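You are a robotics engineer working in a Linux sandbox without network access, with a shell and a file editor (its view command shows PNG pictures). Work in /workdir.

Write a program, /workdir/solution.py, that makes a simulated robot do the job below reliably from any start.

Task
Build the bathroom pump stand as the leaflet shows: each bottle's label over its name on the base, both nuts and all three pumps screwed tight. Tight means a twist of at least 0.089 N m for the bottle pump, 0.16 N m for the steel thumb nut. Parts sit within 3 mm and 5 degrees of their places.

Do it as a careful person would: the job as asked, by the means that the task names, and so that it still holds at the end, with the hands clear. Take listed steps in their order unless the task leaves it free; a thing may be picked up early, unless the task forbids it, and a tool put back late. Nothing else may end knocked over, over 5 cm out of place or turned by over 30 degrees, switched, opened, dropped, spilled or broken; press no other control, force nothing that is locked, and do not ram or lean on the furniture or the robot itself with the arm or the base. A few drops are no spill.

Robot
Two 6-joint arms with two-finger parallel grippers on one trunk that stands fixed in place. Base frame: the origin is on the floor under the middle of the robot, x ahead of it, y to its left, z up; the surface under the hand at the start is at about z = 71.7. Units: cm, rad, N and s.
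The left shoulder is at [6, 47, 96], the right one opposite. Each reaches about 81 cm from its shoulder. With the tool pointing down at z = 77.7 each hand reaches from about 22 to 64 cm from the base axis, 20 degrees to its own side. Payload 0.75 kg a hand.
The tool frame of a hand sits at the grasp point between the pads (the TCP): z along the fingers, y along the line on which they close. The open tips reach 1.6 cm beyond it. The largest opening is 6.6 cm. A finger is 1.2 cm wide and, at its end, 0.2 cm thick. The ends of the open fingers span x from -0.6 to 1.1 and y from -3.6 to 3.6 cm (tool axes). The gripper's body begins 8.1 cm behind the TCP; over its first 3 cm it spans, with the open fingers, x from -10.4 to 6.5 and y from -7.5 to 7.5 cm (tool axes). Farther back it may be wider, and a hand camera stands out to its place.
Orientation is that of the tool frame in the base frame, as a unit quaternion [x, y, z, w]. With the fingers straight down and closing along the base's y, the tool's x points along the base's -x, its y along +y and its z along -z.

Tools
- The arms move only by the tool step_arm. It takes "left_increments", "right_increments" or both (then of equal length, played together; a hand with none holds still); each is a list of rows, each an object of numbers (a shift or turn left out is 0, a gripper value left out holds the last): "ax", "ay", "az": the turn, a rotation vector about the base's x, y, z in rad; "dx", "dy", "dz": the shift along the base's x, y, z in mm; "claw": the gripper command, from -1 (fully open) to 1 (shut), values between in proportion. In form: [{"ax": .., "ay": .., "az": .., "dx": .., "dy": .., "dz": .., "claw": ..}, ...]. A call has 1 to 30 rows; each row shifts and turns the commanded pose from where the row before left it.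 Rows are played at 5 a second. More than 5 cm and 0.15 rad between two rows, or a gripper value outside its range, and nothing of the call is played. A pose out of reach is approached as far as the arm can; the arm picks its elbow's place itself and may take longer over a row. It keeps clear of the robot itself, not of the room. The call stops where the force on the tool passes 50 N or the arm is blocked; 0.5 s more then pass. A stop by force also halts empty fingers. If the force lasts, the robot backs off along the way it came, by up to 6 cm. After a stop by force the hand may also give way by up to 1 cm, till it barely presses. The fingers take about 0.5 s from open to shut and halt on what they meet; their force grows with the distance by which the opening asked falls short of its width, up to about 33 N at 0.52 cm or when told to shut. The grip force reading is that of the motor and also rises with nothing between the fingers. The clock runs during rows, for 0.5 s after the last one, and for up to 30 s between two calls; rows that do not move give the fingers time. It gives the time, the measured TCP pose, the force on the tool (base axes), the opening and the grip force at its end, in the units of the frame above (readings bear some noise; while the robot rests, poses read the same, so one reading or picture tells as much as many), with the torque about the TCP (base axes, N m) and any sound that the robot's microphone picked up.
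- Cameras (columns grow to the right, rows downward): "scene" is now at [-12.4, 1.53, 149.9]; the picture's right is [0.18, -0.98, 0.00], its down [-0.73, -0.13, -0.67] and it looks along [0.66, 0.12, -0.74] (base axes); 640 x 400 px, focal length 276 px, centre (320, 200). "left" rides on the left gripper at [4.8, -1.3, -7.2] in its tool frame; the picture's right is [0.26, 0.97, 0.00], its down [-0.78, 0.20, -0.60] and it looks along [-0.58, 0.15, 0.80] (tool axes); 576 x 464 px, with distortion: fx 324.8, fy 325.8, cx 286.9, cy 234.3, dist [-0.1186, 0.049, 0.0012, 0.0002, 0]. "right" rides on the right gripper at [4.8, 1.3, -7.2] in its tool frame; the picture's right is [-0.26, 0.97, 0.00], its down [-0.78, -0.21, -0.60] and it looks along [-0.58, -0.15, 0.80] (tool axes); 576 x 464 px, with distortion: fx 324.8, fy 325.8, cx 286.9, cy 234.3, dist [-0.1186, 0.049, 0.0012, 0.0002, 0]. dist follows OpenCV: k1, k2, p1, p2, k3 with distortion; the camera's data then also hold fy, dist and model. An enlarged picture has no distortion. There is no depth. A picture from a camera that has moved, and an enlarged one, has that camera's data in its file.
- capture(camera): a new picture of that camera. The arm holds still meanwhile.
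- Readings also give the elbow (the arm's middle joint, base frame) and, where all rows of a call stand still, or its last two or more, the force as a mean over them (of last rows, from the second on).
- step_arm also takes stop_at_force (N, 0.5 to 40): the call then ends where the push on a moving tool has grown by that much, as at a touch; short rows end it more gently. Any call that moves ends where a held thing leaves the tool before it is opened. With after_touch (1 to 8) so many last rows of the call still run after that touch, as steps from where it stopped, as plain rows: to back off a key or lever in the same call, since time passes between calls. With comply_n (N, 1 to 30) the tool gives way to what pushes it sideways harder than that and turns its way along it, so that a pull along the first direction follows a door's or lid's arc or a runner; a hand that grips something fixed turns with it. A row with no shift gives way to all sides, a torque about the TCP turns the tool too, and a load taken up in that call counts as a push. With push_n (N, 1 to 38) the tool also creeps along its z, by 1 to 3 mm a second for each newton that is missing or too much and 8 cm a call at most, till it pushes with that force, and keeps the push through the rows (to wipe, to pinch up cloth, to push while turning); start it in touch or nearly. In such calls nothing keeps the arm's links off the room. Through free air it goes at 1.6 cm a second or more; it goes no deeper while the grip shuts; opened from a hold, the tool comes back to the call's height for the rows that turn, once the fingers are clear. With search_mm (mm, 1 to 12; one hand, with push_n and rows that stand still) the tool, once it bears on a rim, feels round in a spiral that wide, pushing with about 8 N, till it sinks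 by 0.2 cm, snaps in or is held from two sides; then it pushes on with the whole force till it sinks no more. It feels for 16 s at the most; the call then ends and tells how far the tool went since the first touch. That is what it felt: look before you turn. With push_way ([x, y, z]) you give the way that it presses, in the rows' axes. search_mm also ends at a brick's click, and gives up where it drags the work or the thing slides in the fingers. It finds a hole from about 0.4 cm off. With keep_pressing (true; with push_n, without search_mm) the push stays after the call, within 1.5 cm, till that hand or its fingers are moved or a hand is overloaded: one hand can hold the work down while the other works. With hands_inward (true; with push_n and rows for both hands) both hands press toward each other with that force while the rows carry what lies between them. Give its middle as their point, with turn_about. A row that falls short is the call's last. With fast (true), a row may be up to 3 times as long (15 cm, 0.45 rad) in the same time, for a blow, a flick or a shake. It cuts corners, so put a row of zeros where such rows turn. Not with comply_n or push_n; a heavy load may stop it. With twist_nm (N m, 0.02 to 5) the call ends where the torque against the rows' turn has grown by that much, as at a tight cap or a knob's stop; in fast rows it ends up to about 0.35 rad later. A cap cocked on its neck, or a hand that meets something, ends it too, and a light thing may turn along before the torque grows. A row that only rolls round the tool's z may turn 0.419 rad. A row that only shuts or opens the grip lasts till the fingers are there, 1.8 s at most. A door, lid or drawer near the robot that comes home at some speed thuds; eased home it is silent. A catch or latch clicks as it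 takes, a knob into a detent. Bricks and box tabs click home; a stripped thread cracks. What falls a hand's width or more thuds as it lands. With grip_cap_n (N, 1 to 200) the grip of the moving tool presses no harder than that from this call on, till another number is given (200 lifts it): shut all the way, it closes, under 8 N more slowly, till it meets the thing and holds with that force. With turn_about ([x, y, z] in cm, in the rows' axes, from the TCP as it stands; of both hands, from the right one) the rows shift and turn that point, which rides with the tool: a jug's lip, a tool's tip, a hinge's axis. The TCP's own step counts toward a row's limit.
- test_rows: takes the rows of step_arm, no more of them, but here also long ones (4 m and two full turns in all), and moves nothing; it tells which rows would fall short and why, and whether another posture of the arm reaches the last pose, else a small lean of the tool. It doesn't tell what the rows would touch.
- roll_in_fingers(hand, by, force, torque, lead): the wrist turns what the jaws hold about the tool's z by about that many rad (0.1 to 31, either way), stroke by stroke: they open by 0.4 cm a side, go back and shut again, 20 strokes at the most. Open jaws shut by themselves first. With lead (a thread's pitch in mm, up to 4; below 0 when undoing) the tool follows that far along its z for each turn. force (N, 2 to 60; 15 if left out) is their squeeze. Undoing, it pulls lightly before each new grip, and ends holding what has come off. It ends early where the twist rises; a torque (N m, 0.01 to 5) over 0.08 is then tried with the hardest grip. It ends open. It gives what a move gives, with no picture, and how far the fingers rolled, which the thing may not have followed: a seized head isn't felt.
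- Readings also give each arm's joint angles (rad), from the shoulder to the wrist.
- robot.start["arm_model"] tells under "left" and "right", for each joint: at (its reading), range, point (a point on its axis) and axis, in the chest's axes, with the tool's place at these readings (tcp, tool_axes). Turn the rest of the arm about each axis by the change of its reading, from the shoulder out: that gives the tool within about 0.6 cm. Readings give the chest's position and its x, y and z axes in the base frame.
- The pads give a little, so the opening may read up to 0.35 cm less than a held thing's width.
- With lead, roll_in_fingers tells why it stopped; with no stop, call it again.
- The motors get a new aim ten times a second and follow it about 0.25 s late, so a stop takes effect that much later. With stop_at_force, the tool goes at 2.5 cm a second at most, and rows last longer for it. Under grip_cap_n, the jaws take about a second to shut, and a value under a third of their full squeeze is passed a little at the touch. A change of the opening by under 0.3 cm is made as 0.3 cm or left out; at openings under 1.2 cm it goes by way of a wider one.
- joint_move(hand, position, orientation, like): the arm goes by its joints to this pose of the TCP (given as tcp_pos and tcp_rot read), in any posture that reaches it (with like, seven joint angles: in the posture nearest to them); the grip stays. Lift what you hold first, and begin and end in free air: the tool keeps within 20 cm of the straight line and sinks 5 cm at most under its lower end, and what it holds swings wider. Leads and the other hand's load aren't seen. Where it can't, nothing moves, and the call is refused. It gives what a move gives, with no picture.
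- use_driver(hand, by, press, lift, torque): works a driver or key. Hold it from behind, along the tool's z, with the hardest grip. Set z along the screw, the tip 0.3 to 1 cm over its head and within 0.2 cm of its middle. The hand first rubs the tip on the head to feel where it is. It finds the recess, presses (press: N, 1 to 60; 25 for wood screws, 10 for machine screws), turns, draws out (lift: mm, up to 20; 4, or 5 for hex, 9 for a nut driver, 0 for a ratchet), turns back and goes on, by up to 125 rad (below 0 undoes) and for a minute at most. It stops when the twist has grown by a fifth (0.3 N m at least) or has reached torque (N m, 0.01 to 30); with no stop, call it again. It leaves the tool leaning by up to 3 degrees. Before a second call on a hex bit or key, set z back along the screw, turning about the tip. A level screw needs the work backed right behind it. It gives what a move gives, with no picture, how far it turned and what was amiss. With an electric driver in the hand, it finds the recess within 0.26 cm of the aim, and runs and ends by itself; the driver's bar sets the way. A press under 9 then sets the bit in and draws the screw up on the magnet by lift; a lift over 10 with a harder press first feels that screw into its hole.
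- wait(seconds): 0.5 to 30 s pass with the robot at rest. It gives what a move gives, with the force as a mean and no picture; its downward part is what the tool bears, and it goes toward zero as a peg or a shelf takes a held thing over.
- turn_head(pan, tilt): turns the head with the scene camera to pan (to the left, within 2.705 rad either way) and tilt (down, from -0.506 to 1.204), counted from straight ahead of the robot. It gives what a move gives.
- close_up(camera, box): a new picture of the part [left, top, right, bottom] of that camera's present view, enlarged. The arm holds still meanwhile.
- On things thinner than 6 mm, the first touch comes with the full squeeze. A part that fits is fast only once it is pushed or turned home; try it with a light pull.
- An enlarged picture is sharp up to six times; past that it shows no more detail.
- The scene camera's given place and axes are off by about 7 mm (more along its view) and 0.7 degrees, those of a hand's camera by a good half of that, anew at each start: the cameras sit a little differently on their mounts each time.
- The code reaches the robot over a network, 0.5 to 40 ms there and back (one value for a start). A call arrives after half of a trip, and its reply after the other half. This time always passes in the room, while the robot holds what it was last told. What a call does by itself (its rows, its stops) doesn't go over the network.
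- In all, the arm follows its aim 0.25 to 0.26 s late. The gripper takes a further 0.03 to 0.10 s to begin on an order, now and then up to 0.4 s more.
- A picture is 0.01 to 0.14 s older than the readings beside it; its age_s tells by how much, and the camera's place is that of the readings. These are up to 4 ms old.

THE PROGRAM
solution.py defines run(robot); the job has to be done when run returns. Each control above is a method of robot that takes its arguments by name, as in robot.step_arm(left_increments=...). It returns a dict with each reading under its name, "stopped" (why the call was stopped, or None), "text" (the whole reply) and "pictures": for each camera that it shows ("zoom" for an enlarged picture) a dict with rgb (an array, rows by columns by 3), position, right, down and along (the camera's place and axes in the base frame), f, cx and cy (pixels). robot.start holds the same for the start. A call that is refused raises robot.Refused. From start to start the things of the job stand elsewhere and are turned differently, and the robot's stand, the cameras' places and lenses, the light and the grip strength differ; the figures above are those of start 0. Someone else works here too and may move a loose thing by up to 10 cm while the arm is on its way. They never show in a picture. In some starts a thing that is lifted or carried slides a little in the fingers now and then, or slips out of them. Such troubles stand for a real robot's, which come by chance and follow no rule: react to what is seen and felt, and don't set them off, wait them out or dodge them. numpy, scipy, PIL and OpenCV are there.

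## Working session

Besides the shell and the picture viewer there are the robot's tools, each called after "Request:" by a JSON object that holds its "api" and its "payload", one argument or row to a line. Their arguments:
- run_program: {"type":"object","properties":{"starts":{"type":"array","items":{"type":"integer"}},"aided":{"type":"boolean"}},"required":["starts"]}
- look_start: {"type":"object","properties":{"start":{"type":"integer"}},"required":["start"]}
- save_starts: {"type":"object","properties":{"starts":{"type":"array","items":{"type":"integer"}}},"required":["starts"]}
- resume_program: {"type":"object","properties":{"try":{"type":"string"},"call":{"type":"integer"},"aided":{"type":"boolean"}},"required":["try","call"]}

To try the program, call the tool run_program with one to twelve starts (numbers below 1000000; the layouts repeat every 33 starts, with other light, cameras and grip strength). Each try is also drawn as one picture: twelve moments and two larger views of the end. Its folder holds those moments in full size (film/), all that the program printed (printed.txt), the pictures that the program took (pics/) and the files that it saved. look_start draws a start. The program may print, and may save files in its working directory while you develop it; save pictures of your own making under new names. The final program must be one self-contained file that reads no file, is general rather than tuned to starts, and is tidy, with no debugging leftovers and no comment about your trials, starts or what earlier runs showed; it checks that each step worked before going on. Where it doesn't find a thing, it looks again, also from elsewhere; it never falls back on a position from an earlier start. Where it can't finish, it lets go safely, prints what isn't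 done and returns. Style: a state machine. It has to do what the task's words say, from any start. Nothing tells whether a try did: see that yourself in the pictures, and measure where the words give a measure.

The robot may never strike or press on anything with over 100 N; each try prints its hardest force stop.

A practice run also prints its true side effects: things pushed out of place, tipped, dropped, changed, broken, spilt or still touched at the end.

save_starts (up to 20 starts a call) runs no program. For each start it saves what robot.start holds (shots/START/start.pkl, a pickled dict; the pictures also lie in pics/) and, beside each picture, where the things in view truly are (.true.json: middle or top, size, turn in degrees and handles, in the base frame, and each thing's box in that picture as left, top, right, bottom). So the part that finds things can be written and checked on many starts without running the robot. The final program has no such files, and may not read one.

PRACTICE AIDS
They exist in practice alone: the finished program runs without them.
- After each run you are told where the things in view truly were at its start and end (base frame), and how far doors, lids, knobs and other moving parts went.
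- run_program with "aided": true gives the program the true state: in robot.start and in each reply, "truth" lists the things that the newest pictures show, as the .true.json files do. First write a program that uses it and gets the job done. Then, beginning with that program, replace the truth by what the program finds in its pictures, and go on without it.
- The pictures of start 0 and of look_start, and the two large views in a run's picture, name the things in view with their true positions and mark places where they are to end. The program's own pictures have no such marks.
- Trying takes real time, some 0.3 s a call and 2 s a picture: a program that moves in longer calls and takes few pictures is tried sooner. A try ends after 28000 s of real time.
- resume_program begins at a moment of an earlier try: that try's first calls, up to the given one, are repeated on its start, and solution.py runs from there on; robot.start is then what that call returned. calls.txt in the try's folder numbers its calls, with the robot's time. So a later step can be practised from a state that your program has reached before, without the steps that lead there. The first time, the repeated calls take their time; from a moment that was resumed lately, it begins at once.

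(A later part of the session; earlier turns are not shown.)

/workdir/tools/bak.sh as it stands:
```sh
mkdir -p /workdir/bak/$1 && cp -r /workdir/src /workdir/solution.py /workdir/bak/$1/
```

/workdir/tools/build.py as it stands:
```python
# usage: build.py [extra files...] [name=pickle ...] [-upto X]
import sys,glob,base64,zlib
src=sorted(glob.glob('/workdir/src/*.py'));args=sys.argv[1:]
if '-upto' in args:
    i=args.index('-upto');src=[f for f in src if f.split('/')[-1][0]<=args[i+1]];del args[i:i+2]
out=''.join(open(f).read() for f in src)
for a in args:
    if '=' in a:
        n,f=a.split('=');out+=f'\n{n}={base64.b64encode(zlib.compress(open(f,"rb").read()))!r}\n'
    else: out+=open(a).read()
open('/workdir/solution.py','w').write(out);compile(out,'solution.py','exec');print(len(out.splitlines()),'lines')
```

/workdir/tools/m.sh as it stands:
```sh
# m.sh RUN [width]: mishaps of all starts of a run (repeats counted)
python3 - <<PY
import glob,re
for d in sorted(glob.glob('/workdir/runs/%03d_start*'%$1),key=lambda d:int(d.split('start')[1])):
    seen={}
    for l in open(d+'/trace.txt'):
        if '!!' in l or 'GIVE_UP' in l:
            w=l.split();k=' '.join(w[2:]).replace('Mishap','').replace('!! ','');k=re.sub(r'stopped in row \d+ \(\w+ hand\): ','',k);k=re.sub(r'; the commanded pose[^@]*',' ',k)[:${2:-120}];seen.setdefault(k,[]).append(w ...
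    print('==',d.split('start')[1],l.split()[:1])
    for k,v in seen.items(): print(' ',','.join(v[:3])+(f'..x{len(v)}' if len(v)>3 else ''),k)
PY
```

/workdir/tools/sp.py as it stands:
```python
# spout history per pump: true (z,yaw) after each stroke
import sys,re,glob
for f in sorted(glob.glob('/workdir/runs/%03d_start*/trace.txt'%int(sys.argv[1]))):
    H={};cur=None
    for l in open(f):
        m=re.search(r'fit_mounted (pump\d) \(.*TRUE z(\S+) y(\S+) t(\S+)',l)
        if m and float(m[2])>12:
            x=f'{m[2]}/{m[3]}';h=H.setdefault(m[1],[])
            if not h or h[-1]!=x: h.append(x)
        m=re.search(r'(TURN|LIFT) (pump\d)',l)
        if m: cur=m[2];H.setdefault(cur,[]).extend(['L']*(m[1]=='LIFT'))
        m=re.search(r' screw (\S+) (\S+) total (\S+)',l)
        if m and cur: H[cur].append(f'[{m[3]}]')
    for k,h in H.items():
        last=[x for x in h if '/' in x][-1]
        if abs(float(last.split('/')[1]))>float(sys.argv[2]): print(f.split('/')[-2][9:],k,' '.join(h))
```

```bash
cd /workdir && sh tools/bak.sh u && wc -l src/* && python3 tools/build.py dev/trace.py && ls runs | tail -5
```

```text
   276 src/a_geometry.py
   174 src/b_parts.py
   180 src/c_view.py
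   122 src/d_search.py
   367 src/e_arm.py
   271 src/f_world.py
   457 src/g_plan.py
   664 src/h_eyes.py
   611 src/i_job.py
  3122 total
3261 lines
068_start448
068_start449
068_start450
068_start451
068_start452
```

Request:
{"api": "run_program", "payload": {
  "starts": [453,454,455,456,457,458,459,460,429,430,431,432],
  "aided": true
}}

```text
start 453: the program ran to its end; ended at 1140 s after 1118 calls; force stops 0; side effects: none; picture: runs/069_start453/film.png
truly, at the start (base frame, cm): pump stand base middle [35.7, 10.4, 79.9], turned -73.0 degrees; square shampoo bottle middle [55.4, 23.8, 79.7], turned 19.0 degrees; square conditioner bottle middle [33.3, 29.8, 79.7], turned 44.0 degrees; square body wash bottle middle [58.2, 42.4, 79.7], turned 40.0 degrees; collar plate middle [51.3, 1.7, 74.8], turned -107.0 degrees; bottle pump middle [33.9, -15.4, 74.5], turned 49.0 degrees; bottle pump middle [30.4, -35.7, 74.2], turned -175.0 degrees; bottle pump middle [38.5, -45.6, 74.5], turned -61.0 degrees; steel thumb nut middle [41.1, -15.7, 73.7], turned 30.0 degrees; steel thumb nut middle [27.3, -12.0, 73.7], turned -84.0 degrees; wooden plate rest middle [51.3, 1.7, 73.8], turned -107.0 degrees; wooden pump holder middle [45.9, -34.9, 78.4], turned -91.0 degrees; pump stand leaflet middle [70.5, -2.5, 86.2], turned -99.0 degrees
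truly, at the end (base frame, cm): pump stand base middle [35.3, 10.7, 79.9], turned -72.0 degrees; square shampoo bottle middle [33.5, 16.6, 80.5], turned -73.0 degrees; square conditioner bottle middle [35.3, 10.7, 80.5], turned -73.0 degrees; square body wash bottle middle [37.2, 4.8, 80.5], turned -73.0 degrees; collar plate middle [35.4, 10.8, 85.3], turned -72.0 degrees; bottle pump middle [32.8, 16.4, 83.2], turned -70.0 degrees; bottle pump middle [34.7, 10.5, 83.2], turned -70.0 degrees; bottle pump middle [36.6, 4.6, 83.2], turned -71.0 degrees; steel thumb nut middle [38.9, -0.2, 86.2], turned -68.0 degrees; steel thumb nut middle [31.8, 21.7, 86.2], turned -165.0 degrees
calls 1118 clock 1140 cpu 112 mishaps 0 PRINT The pump stand is built.

start 454: the program ran to its end; ended at 1354 s after 1246 calls; force stops 0; side effects: none; picture: runs/069_start454/film.png
truly, at the start (base frame, cm): pump stand base middle [37.8, 7.1, 78.0], turned -134.0 degrees; square shampoo bottle middle [59.0, 44.1, 77.8], turned 131.0 degrees; square conditioner bottle middle [51.2, 33.1, 77.8], turned -170.0 degrees; square body wash bottle middle [40.6, 35.9, 77.8], turned -2.0 degrees; collar plate middle [56.9, 8.8, 72.9], turned -89.0 degrees; bottle pump middle [51.4, -7.9, 72.6], turned -92.0 degrees; bottle pump middle [58.3, -40.9, 72.6], turned -20.0 degrees; steel thumb nut middle [33.2, -31.7, 71.8], turned 163.0 degrees; steel thumb nut middle [42.3, -41.3, 71.8], turned -52.0 degrees; wooden pump holder middle [54.3, -25.6, 76.5], turned -91.0 degrees; wooden plate rest middle [56.9, 8.8, 71.9], turned -89.0 degrees; pump stand leaflet middle [72.7, 5.3, 84.4], turned -91.0 degrees
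truly, at the end (base frame, cm): pump stand base middle [37.0, 4.5, 78.0], turned -141.0 degrees; square shampoo bottle middle [41.9, 8.4, 78.6], turned -142.0 degrees; square conditioner bottle middle [37.0, 4.5, 78.6], turned -143.0 degrees; square body wash bottle middle [32.2, 0.6, 78.6], turned -143.0 degrees; collar plate middle [37.0, 4.5, 83.4], turned 39.0 degrees; bottle pump middle [41.4, 8.9, 81.3], turned -139.0 degrees; bottle pump middle [36.6, 5.0, 81.3], turned -140.0 degrees; bottle pump middle [31.8, 1.2, 81.3], turned -142.0 degrees; steel thumb nut middle [28.1, -2.7, 84.3], turned 14.0 degrees; steel thumb nut middle [46.0, 11.7, 84.3], turned -127.0 degrees
calls 1246 clock 1353 cpu 170 mishaps 1 PRINT The pump stand is built.

start 455: the program ran to its end; ended at 1300 s after 1201 calls; force stops 0; side effects: none; picture: runs/069_start455/film.png
truly, at the start (base frame, cm): pump stand base middle [30.2, -13.6, 78.5], turned 78.0 degrees; square shampoo bottle middle [41.8, 41.2, 78.3], turned 152.0 degrees; square conditioner bottle middle [50.1, 28.1, 78.3], turned 175.0 degrees; square body wash bottle middle [59.4, 43.1, 78.3], turned -119.0 degrees; collar plate middle [40.2, -15.7, 73.5], turned -94.0 degrees; bottle pump middle [29.0, -32.8, 73.1], turned 35.0 degrees; bottle pump middle [38.7, -34.5, 73.1], turned -136.0 degrees; bottle pump middle [45.6, -43.6, 72.9], turned -4.0 degrees; steel thumb nut middle [42.0, 5.4, 72.3], turned -151.0 degrees; steel thumb nut middle [45.8, -38.4, 72.3], turned 87.0 degrees; wooden plate rest middle [40.2, -15.7, 72.4], turned -94.0 degrees; pump stand leaflet middle [60.5, -17.3, 84.9], turned -94.0 degrees; wooden pump holder middle [37.2, -47.5, 77.0], turned -94.0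 degrees
truly, at the end (base frame, cm): pump stand base middle [30.0, -13.5, 78.5], turned 77.0 degrees; square shampoo bottle middle [28.6, -19.6, 79.1], turned 76.0 degrees; square conditioner bottle middle [30.0, -13.5, 79.1], turned 76.0 degrees; square body wash bottle middle [31.3, -7.5, 79.1], turned 76.0 degrees; collar plate middle [30.0, -13.5, 83.9], turned 77.0 degrees; bottle pump middle [30.7, -13.7, 81.8], turned 78.0 degrees; bottle pump middle [29.3, -19.7, 81.8], turned 76.0 degrees; bottle pump middle [32.0, -7.6, 81.8], turned 78.0 degrees; steel thumb nut middle [32.5, -2.3, 84.9], turned -99.0 degrees; steel thumb nut middle [27.5, -24.8, 84.9], turned 156.0 degrees; wooden pump holder middle [37.2, -47.5, 77.0], turned -94.0 degrees
calls 1201 clock 1299 cpu 166 mishaps 1 PRINT The pump stand is built.

start 456: the program ran to its end; ended at 1457 s after 1335 calls; force stops 0; side effects: none; picture: runs/069_start456/film.png
truly, at the start (base frame, cm): pump stand base middle [44.9, 6.7, 79.2], turned 126.0 degrees; square shampoo bottle middle [59.1, 30.8, 79.0], turned -23.0 degrees; square conditioner bottle middle [48.5, 45.0, 79.0], turned -94.0 degrees; square body wash bottle middle [31.4, 31.8, 79.0], turned 24.0 degrees; collar plate middle [61.2, 8.4, 74.1], turned -95.0 degrees; bottle pump middle [42.0, -24.2, 73.7], turned -50.0 degrees; bottle pump middle [62.7, -40.0, 74.6], turned -148.0 degrees; bottle pump middle [34.3, -35.8, 74.1], turned -151.0 degrees; steel thumb nut middle [54.1, -9.0, 73.0], turned -27.0 degrees; steel thumb nut middle [39.8, -41.3, 73.0], turned -118.0 degrees; wooden pump holder middle [56.1, -29.8, 77.7], turned -73.0 degrees; wooden plate rest middle [61.2, 8.4, 73.1],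 turned -95.0 degrees
truly, at the end (base frame, cm): pump stand base middle [37.3, 3.6, 79.2], turned 107.0 degrees; square shampoo bottle middle [39.1, -2.3, 79.8], turned 105.0 degrees; square conditioner bottle middle [37.3, 3.6, 79.8], turned 106.0 degrees; square body wash bottle middle [35.6, 9.6, 79.8], turned 106.0 degrees; collar plate middle [37.3, 3.5, 84.6], turned -73.0 degrees; bottle pump middle [36.2, 9.8, 82.5], turned 107.0 degrees; bottle pump middle [39.7, -2.1, 82.5], turned 106.0 degrees; bottle pump middle [38.0, 3.7, 82.5], turned 93.0 degrees; steel thumb nut middle [40.6, -7.4, 85.5], turned 71.0 degrees; steel thumb nut middle [34.0, 14.7, 85.5], turned 162.0 degrees
calls 1335 clock 1456 cpu 194 mishaps 2 PRINT The pump stand is built.

start 457: the program ran to its end; ended at 1337 s after 1173 calls; force stops 0; side effects: none; picture: runs/069_start457/film.png
truly, at the start (base frame, cm): pump stand base middle [35.0, 12.5, 78.8], turned 82.0 degrees; square shampoo bottle middle [66.2, 32.9, 78.6], turned -9.0 degrees; square conditioner bottle middle [48.5, 34.0, 78.6], turned -180.0 degrees; square body wash bottle middle [31.1, 49.3, 78.6], turned -154.0 degrees; collar plate middle [48.7, 13.6, 73.7], turned -82.0 degrees; bottle pump middle [58.0, -34.5, 74.2], turned -149.0 degrees; bottle pump middle [44.5, -15.1, 73.4], turned -65.0 degrees; bottle pump middle [35.8, -29.0, 74.2], turned -137.0 degrees; steel thumb nut middle [34.8, -28.1, 72.6], turned -4.0 degrees; steel thumb nut middle [37.1, -43.1, 72.6], turned 134.0 degrees; wooden plate rest middle [48.7, 13.6, 72.7], turned -82.0 degrees; wooden pump holder middle [53.0, -27.5, 77.3], turned -79.0 degrees; pump stand leaflet middle [70.4, 5.0,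 85.1], turned -90.0 degrees
truly, at the end (base frame, cm): pump stand base middle [34.4, 12.7, 78.8], turned 82.0 degrees; square shampoo bottle middle [33.5, 6.6, 79.4], turned 80.0 degrees; square conditioner bottle middle [34.4, 12.7, 79.4], turned 80.0 degrees; square body wash bottle middle [35.3, 18.9, 79.4], turned 80.0 degrees; collar plate middle [34.3, 12.7, 84.2], turned -98.0 degrees; bottle pump middle [34.1, 6.5, 82.1], turned 82.0 degrees; bottle pump middle [35.1, 12.7, 82.1], turned 83.0 degrees; bottle pump middle [36.0, 18.8, 82.1], turned 81.0 degrees; steel thumb nut middle [36.1, 24.1, 85.1], turned 69.0 degrees; steel thumb nut middle [32.7, 1.4, 85.1], turned -161.0 degrees
calls 1173 clock 1336 cpu 200 mishaps 0 PRINT The pump stand is built.

start 458: the program ran to its end; ended at 1223 s after 1151 calls; force stops 0; side effects: none; picture: runs/069_start458/film.png
truly, at the start (base frame, cm): pump stand base middle [33.2, -4.6, 78.9], turned 82.0 degrees; square shampoo bottle middle [43.5, 25.9, 78.7], turned -146.0 degrees; square conditioner bottle middle [29.1, 26.5, 78.7], turned -26.0 degrees; square body wash bottle middle [58.6, 22.5, 78.7], turned 103.0 degrees; collar plate middle [47.3, 1.8, 73.8], turned -82.0 degrees; bottle pump middle [51.1, -48.4, 73.5], turned 107.0 degrees; bottle pump middle [55.8, -20.0, 73.2], turned -109.0 degrees; bottle pump middle [26.2, -32.6, 73.5], turned 98.0 degrees; steel thumb nut middle [30.1, -38.0, 72.7], turned 66.0 degrees; steel thumb nut middle [70.8, -32.4, 72.7], turned 174.0 degrees; wooden pump holder middle [54.7, -32.2, 77.4], turned -87.0 degrees; wooden plate rest middle [47.3, 1.8, 72.8], turned -82.0 degrees
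truly, at the end (base frame, cm): pump stand base middle [33.1, -4.4, 78.9], turned 82.0 degrees; square shampoo bottle middle [32.3, -10.5, 79.5], turned 81.0 degrees; square conditioner bottle middle [33.1, -4.4, 79.5], turned 82.0 degrees; square body wash bottle middle [34.0, 1.8, 79.5], turned 81.0 degrees; collar plate middle [33.2, -4.4, 84.3], turned -98.0 degrees; bottle pump middle [33.0, -10.6, 82.2], turned 83.0 degrees; bottle pump middle [34.6, 1.5, 82.2], turned 67.0 degrees; bottle pump middle [33.7, -4.7, 82.2], turned 67.0 degrees; steel thumb nut middle [31.5, -15.8, 85.2], turned 141.0 degrees; steel thumb nut middle [34.7, 7.0, 85.2], turned -127.0 degrees
calls 1151 clock 1223 cpu 122 mishaps 2 PRINT The pump stand is built.

start 459: the program ran to its end; ended at 1313 s after 1230 calls; force stops 0; side effects: none; picture: runs/069_start459/film.png
truly, at the start (base frame, cm): pump stand base middle [38.7, -5.1, 79.2], turned -83.0 degrees; square shampoo bottle middle [45.9, 20.4, 79.0], turned -69.0 degrees; square conditioner bottle middle [46.1, 32.9, 79.0], turned -103.0 degrees; square body wash bottle middle [30.9, 11.9, 79.0], turned 28.0 degrees; collar plate middle [49.3, -0.3, 74.1], turned -100.0 degrees; bottle pump middle [33.8, -31.1, 73.8], turned 157.0 degrees; bottle pump middle [54.3, -29.3, 73.5], turned 90.0 degrees; bottle pump middle [39.2, -46.0, 73.8], turned 10.0 degrees; steel thumb nut middle [29.6, -5.6, 73.0], turned -154.0 degrees; wooden pump holder middle [49.2, -37.4, 77.7], turned -91.0 degrees; wooden plate rest middle [49.3, -0.3, 73.1], turned -100.0 degrees; pump stand leaflet middle [71.6, 6.2, 85.5], turned -85.0 degrees
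truly, at the end (base frame, cm): pump stand base middle [38.1, -4.9, 79.2], turned -83.0 degrees; square shampoo bottle middle [37.4, 1.3, 79.8], turned -85.0 degrees; square conditioner bottle middle [38.1, -4.9, 79.8], turned -85.0 degrees; square body wash bottle middle [38.8, -11.0, 79.8], turned -85.0 degrees; collar plate middle [38.1, -5.0, 84.6], turned -83.0 degrees; bottle pump middle [36.7, 1.4, 82.5], turned -98.0 degrees; bottle pump middle [37.4, -5.0, 82.5], turned -83.0 degrees; bottle pump middle [38.1, -11.1, 82.5], turned -83.0 degrees; steel thumb nut middle [39.4, -16.3, 85.5], turned 110.0 degrees; steel thumb nut middle [36.8, 6.5, 85.5], turned -7.0 degrees
calls 1230 clock 1312 cpu 165 mishaps 1 PRINT The pump stand is built.

start 460: the program ran to its end; ended at 1254 s after 1219 calls; force stops 0; side effects: none; picture: runs/069_start460/film.png
truly, at the start (base frame, cm): pump stand base middle [43.4, -8.5, 79.5], turned -89.0 degrees; square shampoo bottle middle [49.0, 19.0, 79.3], turned 153.0 degrees; square conditioner bottle middle [47.0, 11.1, 79.3], turned 171.0 degrees; square body wash bottle middle [31.0, 8.1, 79.3], turned -172.0 degrees; collar plate middle [54.4, -10.2, 74.4], turned -91.0 degrees; bottle pump middle [36.0, -41.1, 74.0], turned -52.0 degrees; bottle pump middle [57.3, -33.3, 74.4], turned -3.0 degrees; bottle pump middle [40.0, -27.6, 74.2], turned -132.0 degrees; steel thumb nut middle [38.9, -28.1, 73.3], turned -31.0 degrees; steel thumb nut middle [55.1, -27.3, 73.3], turned 143.0 degrees; wooden pump holder middle [50.2, -42.4, 78.0], turned -94.0 degrees; wooden plate rest middle [54.4, -10.2, 73.4], turned -91.0 degrees; pump stand leaflet middle [72.5, -1.7, 85.8], turned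 -99.0 degrees
truly, at the end (base frame, cm): pump stand base middle [43.0, -8.0, 79.5], turned -88.0 degrees; square shampoo bottle middle [42.8, -1.8, 80.1], turned -89.0 degrees; square conditioner bottle middle [43.0, -8.0, 80.1], turned -89.0 degrees; square body wash bottle middle [43.3, -14.2, 80.1], turned -90.0 degrees; collar plate middle [43.0, -8.0, 84.9], turned 92.0 degrees; bottle pump middle [42.6, -14.3, 82.8], turned -88.0 degrees; bottle pump middle [42.2, -1.7, 82.8], turned -103.0 degrees; bottle pump middle [42.4, -8.1, 82.8], turned -89.0 degrees; steel thumb nut middle [43.4, -19.5, 85.8], turned -126.0 degrees; steel thumb nut middle [42.7, 3.5, 85.8], turned -72.0 degrees
calls 1219 clock 1254 cpu 142 mishaps 1 PRINT The pump stand is built.

start 429: the program ran to its end; ended at 1277 s after 1162 calls; force stops 0; side effects: none; picture: runs/069_start429/film.png
truly, at the start (base frame, cm): pump stand base middle [29.8, 7.2, 78.6], turned -84.0 degrees; square shampoo bottle middle [28.3, 34.5, 78.4], turned -80.0 degrees; square conditioner bottle middle [38.4, 39.9, 78.4], turned 166.0 degrees; square body wash bottle middle [48.0, 53.6, 78.4], turned 44.0 degrees; collar plate middle [45.9, 11.8, 73.5], turned -69.0 degrees; bottle pump middle [57.9, -25.5, 74.0], turned -126.0 degrees; bottle pump middle [56.2, -11.7, 73.1], turned -173.0 degrees; bottle pump middle [35.0, -13.7, 73.1], turned 141.0 degrees; steel thumb nut middle [47.4, -40.6, 72.4], turned 93.0 degrees; steel thumb nut middle [30.1, -32.4, 72.4], turned -94.0 degrees; wooden plate rest middle [45.9, 11.8, 72.5], turned -69.0 degrees; pump stand leaflet middle [68.9, 18.4, 84.9], turned -85.0 degrees; wooden pump holder middle [50.1, -17.8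, 77.1], turned -82.0 degrees
truly, at the end (base frame, cm): pump stand base middle [29.6, 7.3, 78.6], turned -83.0 degrees; square shampoo bottle middle [28.9, 13.4, 79.2], turned -85.0 degrees; square conditioner bottle middle [29.7, 7.3, 79.2], turned -84.0 degrees; square body wash bottle middle [30.4, 1.1, 79.2], turned -85.0 degrees; collar plate middle [29.7, 7.2, 84.0], turned -84.0 degrees; bottle pump middle [29.0, 7.2, 81.9], turned -78.0 degrees; bottle pump middle [29.7, 1.2, 81.9], turned -99.0 degrees; bottle pump middle [28.2, 13.3, 81.9], turned -82.0 degrees; steel thumb nut middle [28.3, 18.7, 84.9], turned -3.0 degrees; steel thumb nut middle [31.0, -4.2, 84.9], turned 169.0 degrees
calls 1162 clock 1276 cpu 176 mishaps 0 PRINT The pump stand is built.

start 430: the program ran to its end; ended at 1209 s after 1134 calls; force stops 0; side effects: none; picture: runs/069_start430/film.png
truly, at the start (base frame, cm): pump stand base middle [27.5, 16.5, 77.9], turned 90.0 degrees; square shampoo bottle middle [50.2, 46.6, 77.7], turned 113.0 degrees; square conditioner bottle middle [38.0, 14.7, 77.7], turned 85.0 degrees; square body wash bottle middle [33.4, 35.5, 77.7], turned -136.0 degrees; collar plate middle [47.2, 3.0, 72.9], turned -85.0 degrees; bottle pump middle [29.3, -19.6, 72.9], turned 97.0 degrees; bottle pump middle [32.4, -1.2, 72.5], turned 38.0 degrees; bottle pump middle [25.2, -7.1, 72.5], turned -173.0 degrees; steel thumb nut middle [53.3, -12.8, 71.7], turned 59.0 degrees; steel thumb nut middle [29.6, -20.6, 71.7], turned -4.0 degrees; wooden plate rest middle [47.2, 3.0, 71.8], turned -85.0 degrees; pump stand leaflet middle [66.5, 13.4, 84.3], turned -88.0 degrees; wooden pump holder middle [51.7, -28.1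, 76.4], turned -89.0 degrees
truly, at the end (base frame, cm): pump stand base middle [26.7, 16.8, 77.9], turned 90.0 degrees; square shampoo bottle middle [26.6, 10.6, 78.5], turned 88.0 degrees; square conditioner bottle middle [26.7, 16.8, 78.5], turned 88.0 degrees; square body wash bottle middle [26.7, 23.0, 78.5], turned 89.0 degrees; collar plate middle [26.7, 16.7, 83.3], turned 90.0 degrees; bottle pump middle [27.3, 10.6, 81.2], turned 90.0 degrees; bottle pump middle [27.4, 23.0, 81.2], turned 92.0 degrees; bottle pump middle [27.3, 16.8, 81.2], turned 91.0 degrees; steel thumb nut middle [26.6, 5.3, 84.3], turned 66.0 degrees; steel thumb nut middle [26.7, 28.3, 84.3], turned 77.0 degrees
calls 1134 clock 1208 cpu 121 mishaps 0 PRINT The pump stand is built.

start 431: the program ran to its end; ended at 1151 s after 1107 calls; force stops 0; side effects: none; picture: runs/069_start431/film.png
truly, at the start (base frame, cm): pump stand base middle [35.0, 0.1, 78.6], turned -76.0 degrees; square shampoo bottle middle [56.6, 28.4, 78.4], turned -92.0 degrees; square conditioner bottle middle [34.4, 19.8, 78.4], turned -53.0 degrees; square body wash bottle middle [44.9, 18.7, 78.4], turned -22.0 degrees; collar plate middle [54.6, -2.8, 73.6], turned -81.0 degrees; bottle pump middle [39.6, -18.1, 73.0], turned -22.0 degrees; bottle pump middle [31.8, -41.7, 73.0], turned 29.0 degrees; bottle pump middle [49.5, -52.9, 73.0], turned -51.0 degrees; steel thumb nut middle [51.5, -19.5, 72.4], turned 55.0 degrees; steel thumb nut middle [29.0, -55.4, 72.4], turned -160.0 degrees; wooden pump holder middle [43.7, -42.5, 82.9], turned 75.0 degrees; wooden plate rest middle [54.6, -2.8, 72.5], turned -81.0 degrees; pump stand leaflet middle [73.2, -15.1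, 85.0], turned -109.0 degrees
truly, at the end (base frame, cm): pump stand base middle [34.7, 0.4, 78.6], turned -77.0 degrees; square shampoo bottle middle [33.3, 6.4, 79.2], turned -78.0 degrees; square conditioner bottle middle [34.7, 0.4, 79.2], turned -78.0 degrees; square body wash bottle middle [36.1, -5.6, 79.2], turned -78.0 degrees; collar plate middle [34.7, 0.3, 84.0], turned -77.0 degrees; bottle pump middle [32.6, 6.3, 81.9], turned -75.0 degrees; bottle pump middle [34.0, 0.4, 81.9], turned -93.0 degrees; bottle pump middle [35.4, -5.8, 81.9], turned -78.0 degrees; steel thumb nut middle [37.3, -10.8, 85.0], turned -32.0 degrees; steel thumb nut middle [32.1, 11.6, 85.0], turned 115.0 degrees; wooden pump holder middle [43.7, -42.5, 82.9], turned 75.0 degrees
calls 1107 clock 1150 cpu 125 mishaps 2 PRINT The pump stand is built.

start 432: the program ran to its end; ended at 1232 s after 1169 calls; force stops 0; side effects: none; picture: runs/069_start432/film.png
truly, at the start (base frame, cm): pump stand base middle [33.9, 17.0, 79.4], turned -70.0 degrees; square shampoo bottle middle [71.8, 28.0, 79.1], turned 80.0 degrees; square conditioner bottle middle [55.9, 22.3, 79.1], turned -113.0 degrees; square body wash bottle middle [46.0, 43.7, 79.1], turned 170.0 degrees; collar plate middle [52.1, 3.9, 74.3], turned -97.0 degrees; bottle pump middle [41.9, -13.2, 73.7], turned 136.0 degrees; bottle pump middle [34.7, -27.0, 73.7], turned 83.0 degrees; bottle pump middle [35.1, -17.1, 73.7], turned 143.0 degrees; steel thumb nut middle [33.1, -18.0, 73.1], turned 45.0 degrees; steel thumb nut middle [38.7, -43.3, 73.1], turned 39.0 degrees; wooden plate rest middle [52.1, 3.9, 73.2], turned -97.0 degrees; wooden pump holder middle [48.0,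 -27.8, 77.8], turned -97.0 degrees
truly, at the end (base frame, cm): pump stand base middle [33.4, 17.4, 79.4], turned -71.0 degrees; square shampoo bottle middle [31.4, 23.2, 79.9], turned -73.0 degrees; square conditioner bottle middle [33.4, 17.4, 79.9], turned -72.0 degrees; square body wash bottle middle [35.4, 11.5, 79.9], turned -72.0 degrees; collar plate middle [33.4, 17.5, 84.7], turned -71.0 degrees; bottle pump middle [32.8, 17.1, 82.7], turned -70.0 degrees; bottle pump middle [30.7, 23.0, 82.7], turned -70.0 degrees; bottle pump middle [34.7, 11.3, 82.7], turned -70.0 degrees; steel thumb nut middle [37.1, 6.5, 85.7], turned 139.0 degrees; steel thumb nut middle [29.7, 28.3, 85.7], turned -50.0 degrees
calls 1169 clock 1231 cpu 113 mishaps 0 PRINT The pump stand is built.
```

```bash
cd /workdir && sh tools/m.sh 69; python3 tools/tq.py 69 | awk '{if ($NF<20 || $5!="T") print}'; python3 tools/sp.py 69 4; python3 dev/q_4.py 69 | head -50
```

```text
== 429 ['1162']
== 430 ['1134']
== 431 ['1107']
  768,776 CARRY pump0 ('the arm finds no free way') @ _travel<travel<carry
== 432 ['1169']
== 453 ['1118']
== 454 ['1246']
  682 SEAT pump0 ("the pump doesn't go in") @ seat
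== 455 ['1201']
  864 GRASP pump0 ("the pump isn't where it was") @ grasp
== 456 ['1335']
  227 EXAMINE conditioner ("the bottle isn't where it was thought") @ examine
  745 SEAT pump1 ("the pump doesn't go in") @ seat
== 457 ['1173']
== 458 ['1151']
  238 CARRY plate ('the held thing left the tool @ play<follow<glide<_travel<travel<carry
  714 TURN pump0 ('the pump has left its thread') @ turn
== 459 ['1230']
  710 SEAT pump0 ("the pump doesn't go in") @ seat
== 460 ['1219']
  62 EXAMINE pump2 ("the pump isn't where it was thought") @ examine
430 604 nut1 38.0 T grip32.9 i0.10 base0 slipnan | -6 3 -2 12 25 30 23 17 14
429 pump2 13.7/19 L 13.7/4 [4.3] 13.4/130 [7.5] 13.2/-54 [10.6] 13.0/128 [12.8] 12.9/5
429 pump1 13.7/0 [5.2] 13.4/64 [10.4] 13.0/126 [13.0] 12.9/-16
431 pump0 13.7/-91 L 13.7/0 [5.4] 13.4/52 [10.4] 13.1/126 [12.9] 12.9/-16
456 pump0 14.2/125 L 13.7/2 [4.3] 13.4/118 [7.3] 13.3/-53 [10.4] 13.1/129 [13.0] 12.9/-15 12.9/-14
458 pump0 13.7/74 L 13.7/2 [5.1] 13.4/72 [10.1] 13.1/146 [12.9] 12.9/-15
458 pump2 13.7/107 L 13.7/1 [5.1] 13.4/69 [8.1] 13.2/-103 [12.9] 12.9/-15
459 pump0 13.7/-75 L 14.3/3 L 13.7/1 [4.1] 13.5/128 [7.1] 13.3/-44 [10.3] 13.1/132 [12.9] 12.9/-15
460 pump2 13.7/-48 L 13.7/-13 L 13.7/1 [5.3] 13.4/58 [8.3] 13.2/-112 [11.5] 13.0/65 [12.9] 12.9/-16 12.9/-15
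069_start456 945 l end -17 back   0 tq [-0.17, 0.1] z [-0.36 -0.35 -0.34 -0.27 -0.34] F [ 4. -0. -0. -0. -2.  5.] xy0.09 3.0/2.2
069_start458 697 r end -17 back   0 tq [-0.16, 0.15] z [-0.28 -0.26 -0.25 -0.18 -0.27] F [-2. -0. -3.  0. -2.  2.] xy0.14 2.98/5.7
069_start460 789 r end -17 back  -1 tq [-0.11, 0.12] z [-0.78 -0.19 -0.42 -0.16 -0.42] F [ 1. -0. -3.  1. -4.  4.] xy0.24 2.98/5.0
069_start429 1063 r end -16 back   0 tq [-0.19, 0.11] z [-0.52 -0.47 -0.28 -0.28 -0.48] F [-1.  1. -5. -2. -1.  5.] xy0.15 2.98/3.5
069_start431 890 r end -16 back   0 tq [-0.18, 0.16] z [-0.31 -0.15 -0.15 -0.02 -0.17] F [ 0.  2. -3. -4. -3.  4.] xy0.12 2.98/4.6
069_start458 886 r end -16 back  -2 tq [-0.16, 0.12] z [-0.29 -0.12 -0.13 -0.13 -0.24] F [3. 3. 0. 1. 0. 4.] xy0.08 3.01/4.1
069_start459 764 l end -16 back   0 tq [-0.22, 0.12] z [-0.33 -0.29 -0.28 -0.19 -0.28] F [-0.  1.  1.  1. -1.  7.] xy0.15 3.0/5.0
069_start432 889 l end  -3 back  -3 tq [-0.25, 0.16] z [-0.25 -0.27 -0.27 -0.27 -0.3 ] F [ 4.  2. -3. -5. -3.  7.] xy0.21 2.99/5.0
069_start455 1107 r end  -3 back  -2 tq [-0.24, 0.19] z [-0.15 -0.17 -0.16 -0.16 -0.18] F [-1.  3. -4. -1. -2. 11.] xy0.13 2.99/5.2
069_start430 1044 l end  -2 back   1 tq [-0.19, 0.13] z [-0.22 -0.19 -0.18 -0.18 -0.21] F [ 4.  2. -1.  0.  0.  6.] xy0.36 3.0/3.8
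069_start453 1022 l end  -2 back  -2 tq [-0.18, 0.11] z [-0.3  -0.27 -0.26 -0.26 -0.33] F [-2.  4. -1.  0.  0.  4.] xy0.35 3.01/3.9
069_start454 1118 r end  -2 back   0 tq [-0.17, 0.13] z [-0.39 -0.41 -0.37 -0.37 -0.41] F [ 1.  0. -0.  0. -0.  6.] xy0.16 2.98/4.3
069_start455 752 r end  -2 back  -1 tq [-0.2, 0.2] z [-0.22 -0.22 -0.22 -0.22 -0.24] F [ 2.  2. -2. -1. -1.  9.] xy0.11 2.99/5.4
069_start456 786 l end  -2 back  -1 tq [0.06, 0.12] z [-0.12 -0.15 -0.14 -0.14 -0.15] F [ 5.  2. -0. -0. -2.  6.] xy0.16 3.0/5.3
069_start456 1213 r end  -2 back   0 tq [-0.17, 0.13] z [-0.37 -0.34 -0.32 -0.32 -0.35] F [ 2. -1. -1. -0. -1.  4.] xy0.14 3.0/5.4
069_start459 1134 r end  -2 back  -2 tq [-0.16, 0.14] z [ 0.    0.01 -0.01  0.01 -0.05] F [-2.  2. -0. -1.  1.  7.] xy0.20 3.0/5.6
069_start429 682 l end  -1 back   0 tq [-0.13, 0.12] z [-0.19 -0.18 -0.18 -0.21 -0.25] F [ 3.  3. -3. -1. -3.  9.] xy0.20 2.99/5.4
069_start430 726 l end  -1 back  -1 tq [-0.2, 0.09] z [-0.22 -0.2  -0.2  -0.2  -0.24] F [ 2.  3.  0.  0. -0. 10.] xy0.26 3.0/4.6
069_start430 887 l end  -1 back  -1 tq [-0.21, 0.1] z [-0.27 -0.26 -0.26 -0.26 -0.33] F [ 4.  2. -0.  1. -0.  9.] xy0.13 2.99/4.5
069_start431 671 l end  -1 back  -1 tq [-0.2, 0.13] z [-0.09 -0.09 -0.08 -0.07 -0.11] F [ 4.  4. -2. -3. -2.  3.] xy0.14 2.98/4.8
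069_start432 708 l end  -1 back  -1 tq [-0.19, 0.07] z [-0.17 -0.17 -0.17 -0.17 -0.21] F [ 3.  4. -3. -3. -1.  7.] xy0.18 2.99/4.6
069_start432 1074 l end  -1 back  -2 tq [-0.3, 0.16] z [-0.14 -0.13 -0.13 -0.13 -0.17] F [ 3.  3.  0.  1.  0. 11.] xy0.19 2.99/5.8
069_start453 718 l end  -1 back  -1 tq [-0.21, 0.07] z [-0.12 -0.13 -0.14 -0.14 -0.15] F [ 1.  3. -2. -2. -2.  8.] xy0.15 2.98/4.9
069_start453 892 l end  -1 back   0 tq [-0.17, 0.07] z [-0.21 -0.19 -0.18 -0.18 -0.2 ] F [2. 2. 1. 0. 0. 7.] xy0.24 2.98/5.0
069_start454 731 l end  -1 back  -1 tq [-0.23, 0.09] z [-0.11 -0.11 -0.11 -0.12 -0.14] F [1. 2. 0. 0. 0. 5.] xy0.10 2.98/5.5
069_start454 907 l end  -1 back  -2 tq [-0.17, 0.1] z [-0.53 -0.53 -0.51 -0.51 -0.54] F [ 3.  3. -3. -3. -4.  5.] xy0.40 2.98/4.7
069_start457 724 l end  -1 back   0 tq [-0.2, 0.11] z [-0.19 -0.19 -0.23 -0.22 -0.19] F [2. 3. 0. 0. 0. 9.] xy0.16 3.0/4.8
069_start457 881 l end  -1 back   0 tq [-0.19, 0.07] z [-0.1 -0.1 -0.1 -0.1 -0.1] F [-0.  2. -2. -1. -2.  7.] xy0.04 3.0/4.6
069_start457 1086 l end  -1 back  -1 tq [-0.18, 0.07] z [-0.05 -0.06 -0.07 -0.06 -0.07] F [ 2.  3. -3. -0. -2.  6.] xy0.06 3.0/5.6
069_start459 971 r end  -1 back   0 tq [-0.32, 0.1] z [-0.69 -0.69 -0.69 -0.69 -0.72] F [ 3.  0.  1. -3. -2.  7.] xy0.30 2.97/4.8
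069_start460 968 r end  -1 back  10 tq [-0.12, 0.14] z [-0.18 -0.17 -0.08 -0.07 -0.19] F [ 2.  4. -2. -2.  1.  5.] xy0.08 2.98/3.7
069_start460 1125 r end  -1 back  -2 tq [-0.28, 0.14] z [-0.24 -0.21 -0.21 -0.22 -0.25] F [-1.  2. -2. -1. -1.  7.] xy0.13 2.98/5.0
069_start431 1014 r end   0 back  -1 tq [-0.25, 0.19] z [-0.06 -0.04 -0.04 -0.05 -0.09] F [-4.  2. -1. -3. -4.  6.] xy0.14 3.01/3.9
069_start455 953 r end   0 back   0 tq [-0.24, 0.19] z [-0.23 -0.23 -0.22 -0.22 -0.26] F [ 2.  4. -3. -3. -3.  8.] xy0.20 3.02/2.0
069_start458 1059 r end   0 back  -1 tq [-0.24, 0.12] z [-0.17 -0.15 -0.15 -0.15 -0.19] F [ 4.  2. -1. -2. -1.  8.] xy0.10 2.98/5.8
069_start429 884 l end   1 back  10 tq [-0.05, 0.09] z [-0.16 -0.15 -0.15 -0.14 -0.17] F [-2.  2. -2. -2. -2.  6.] xy0.09 2.99/4.5
```

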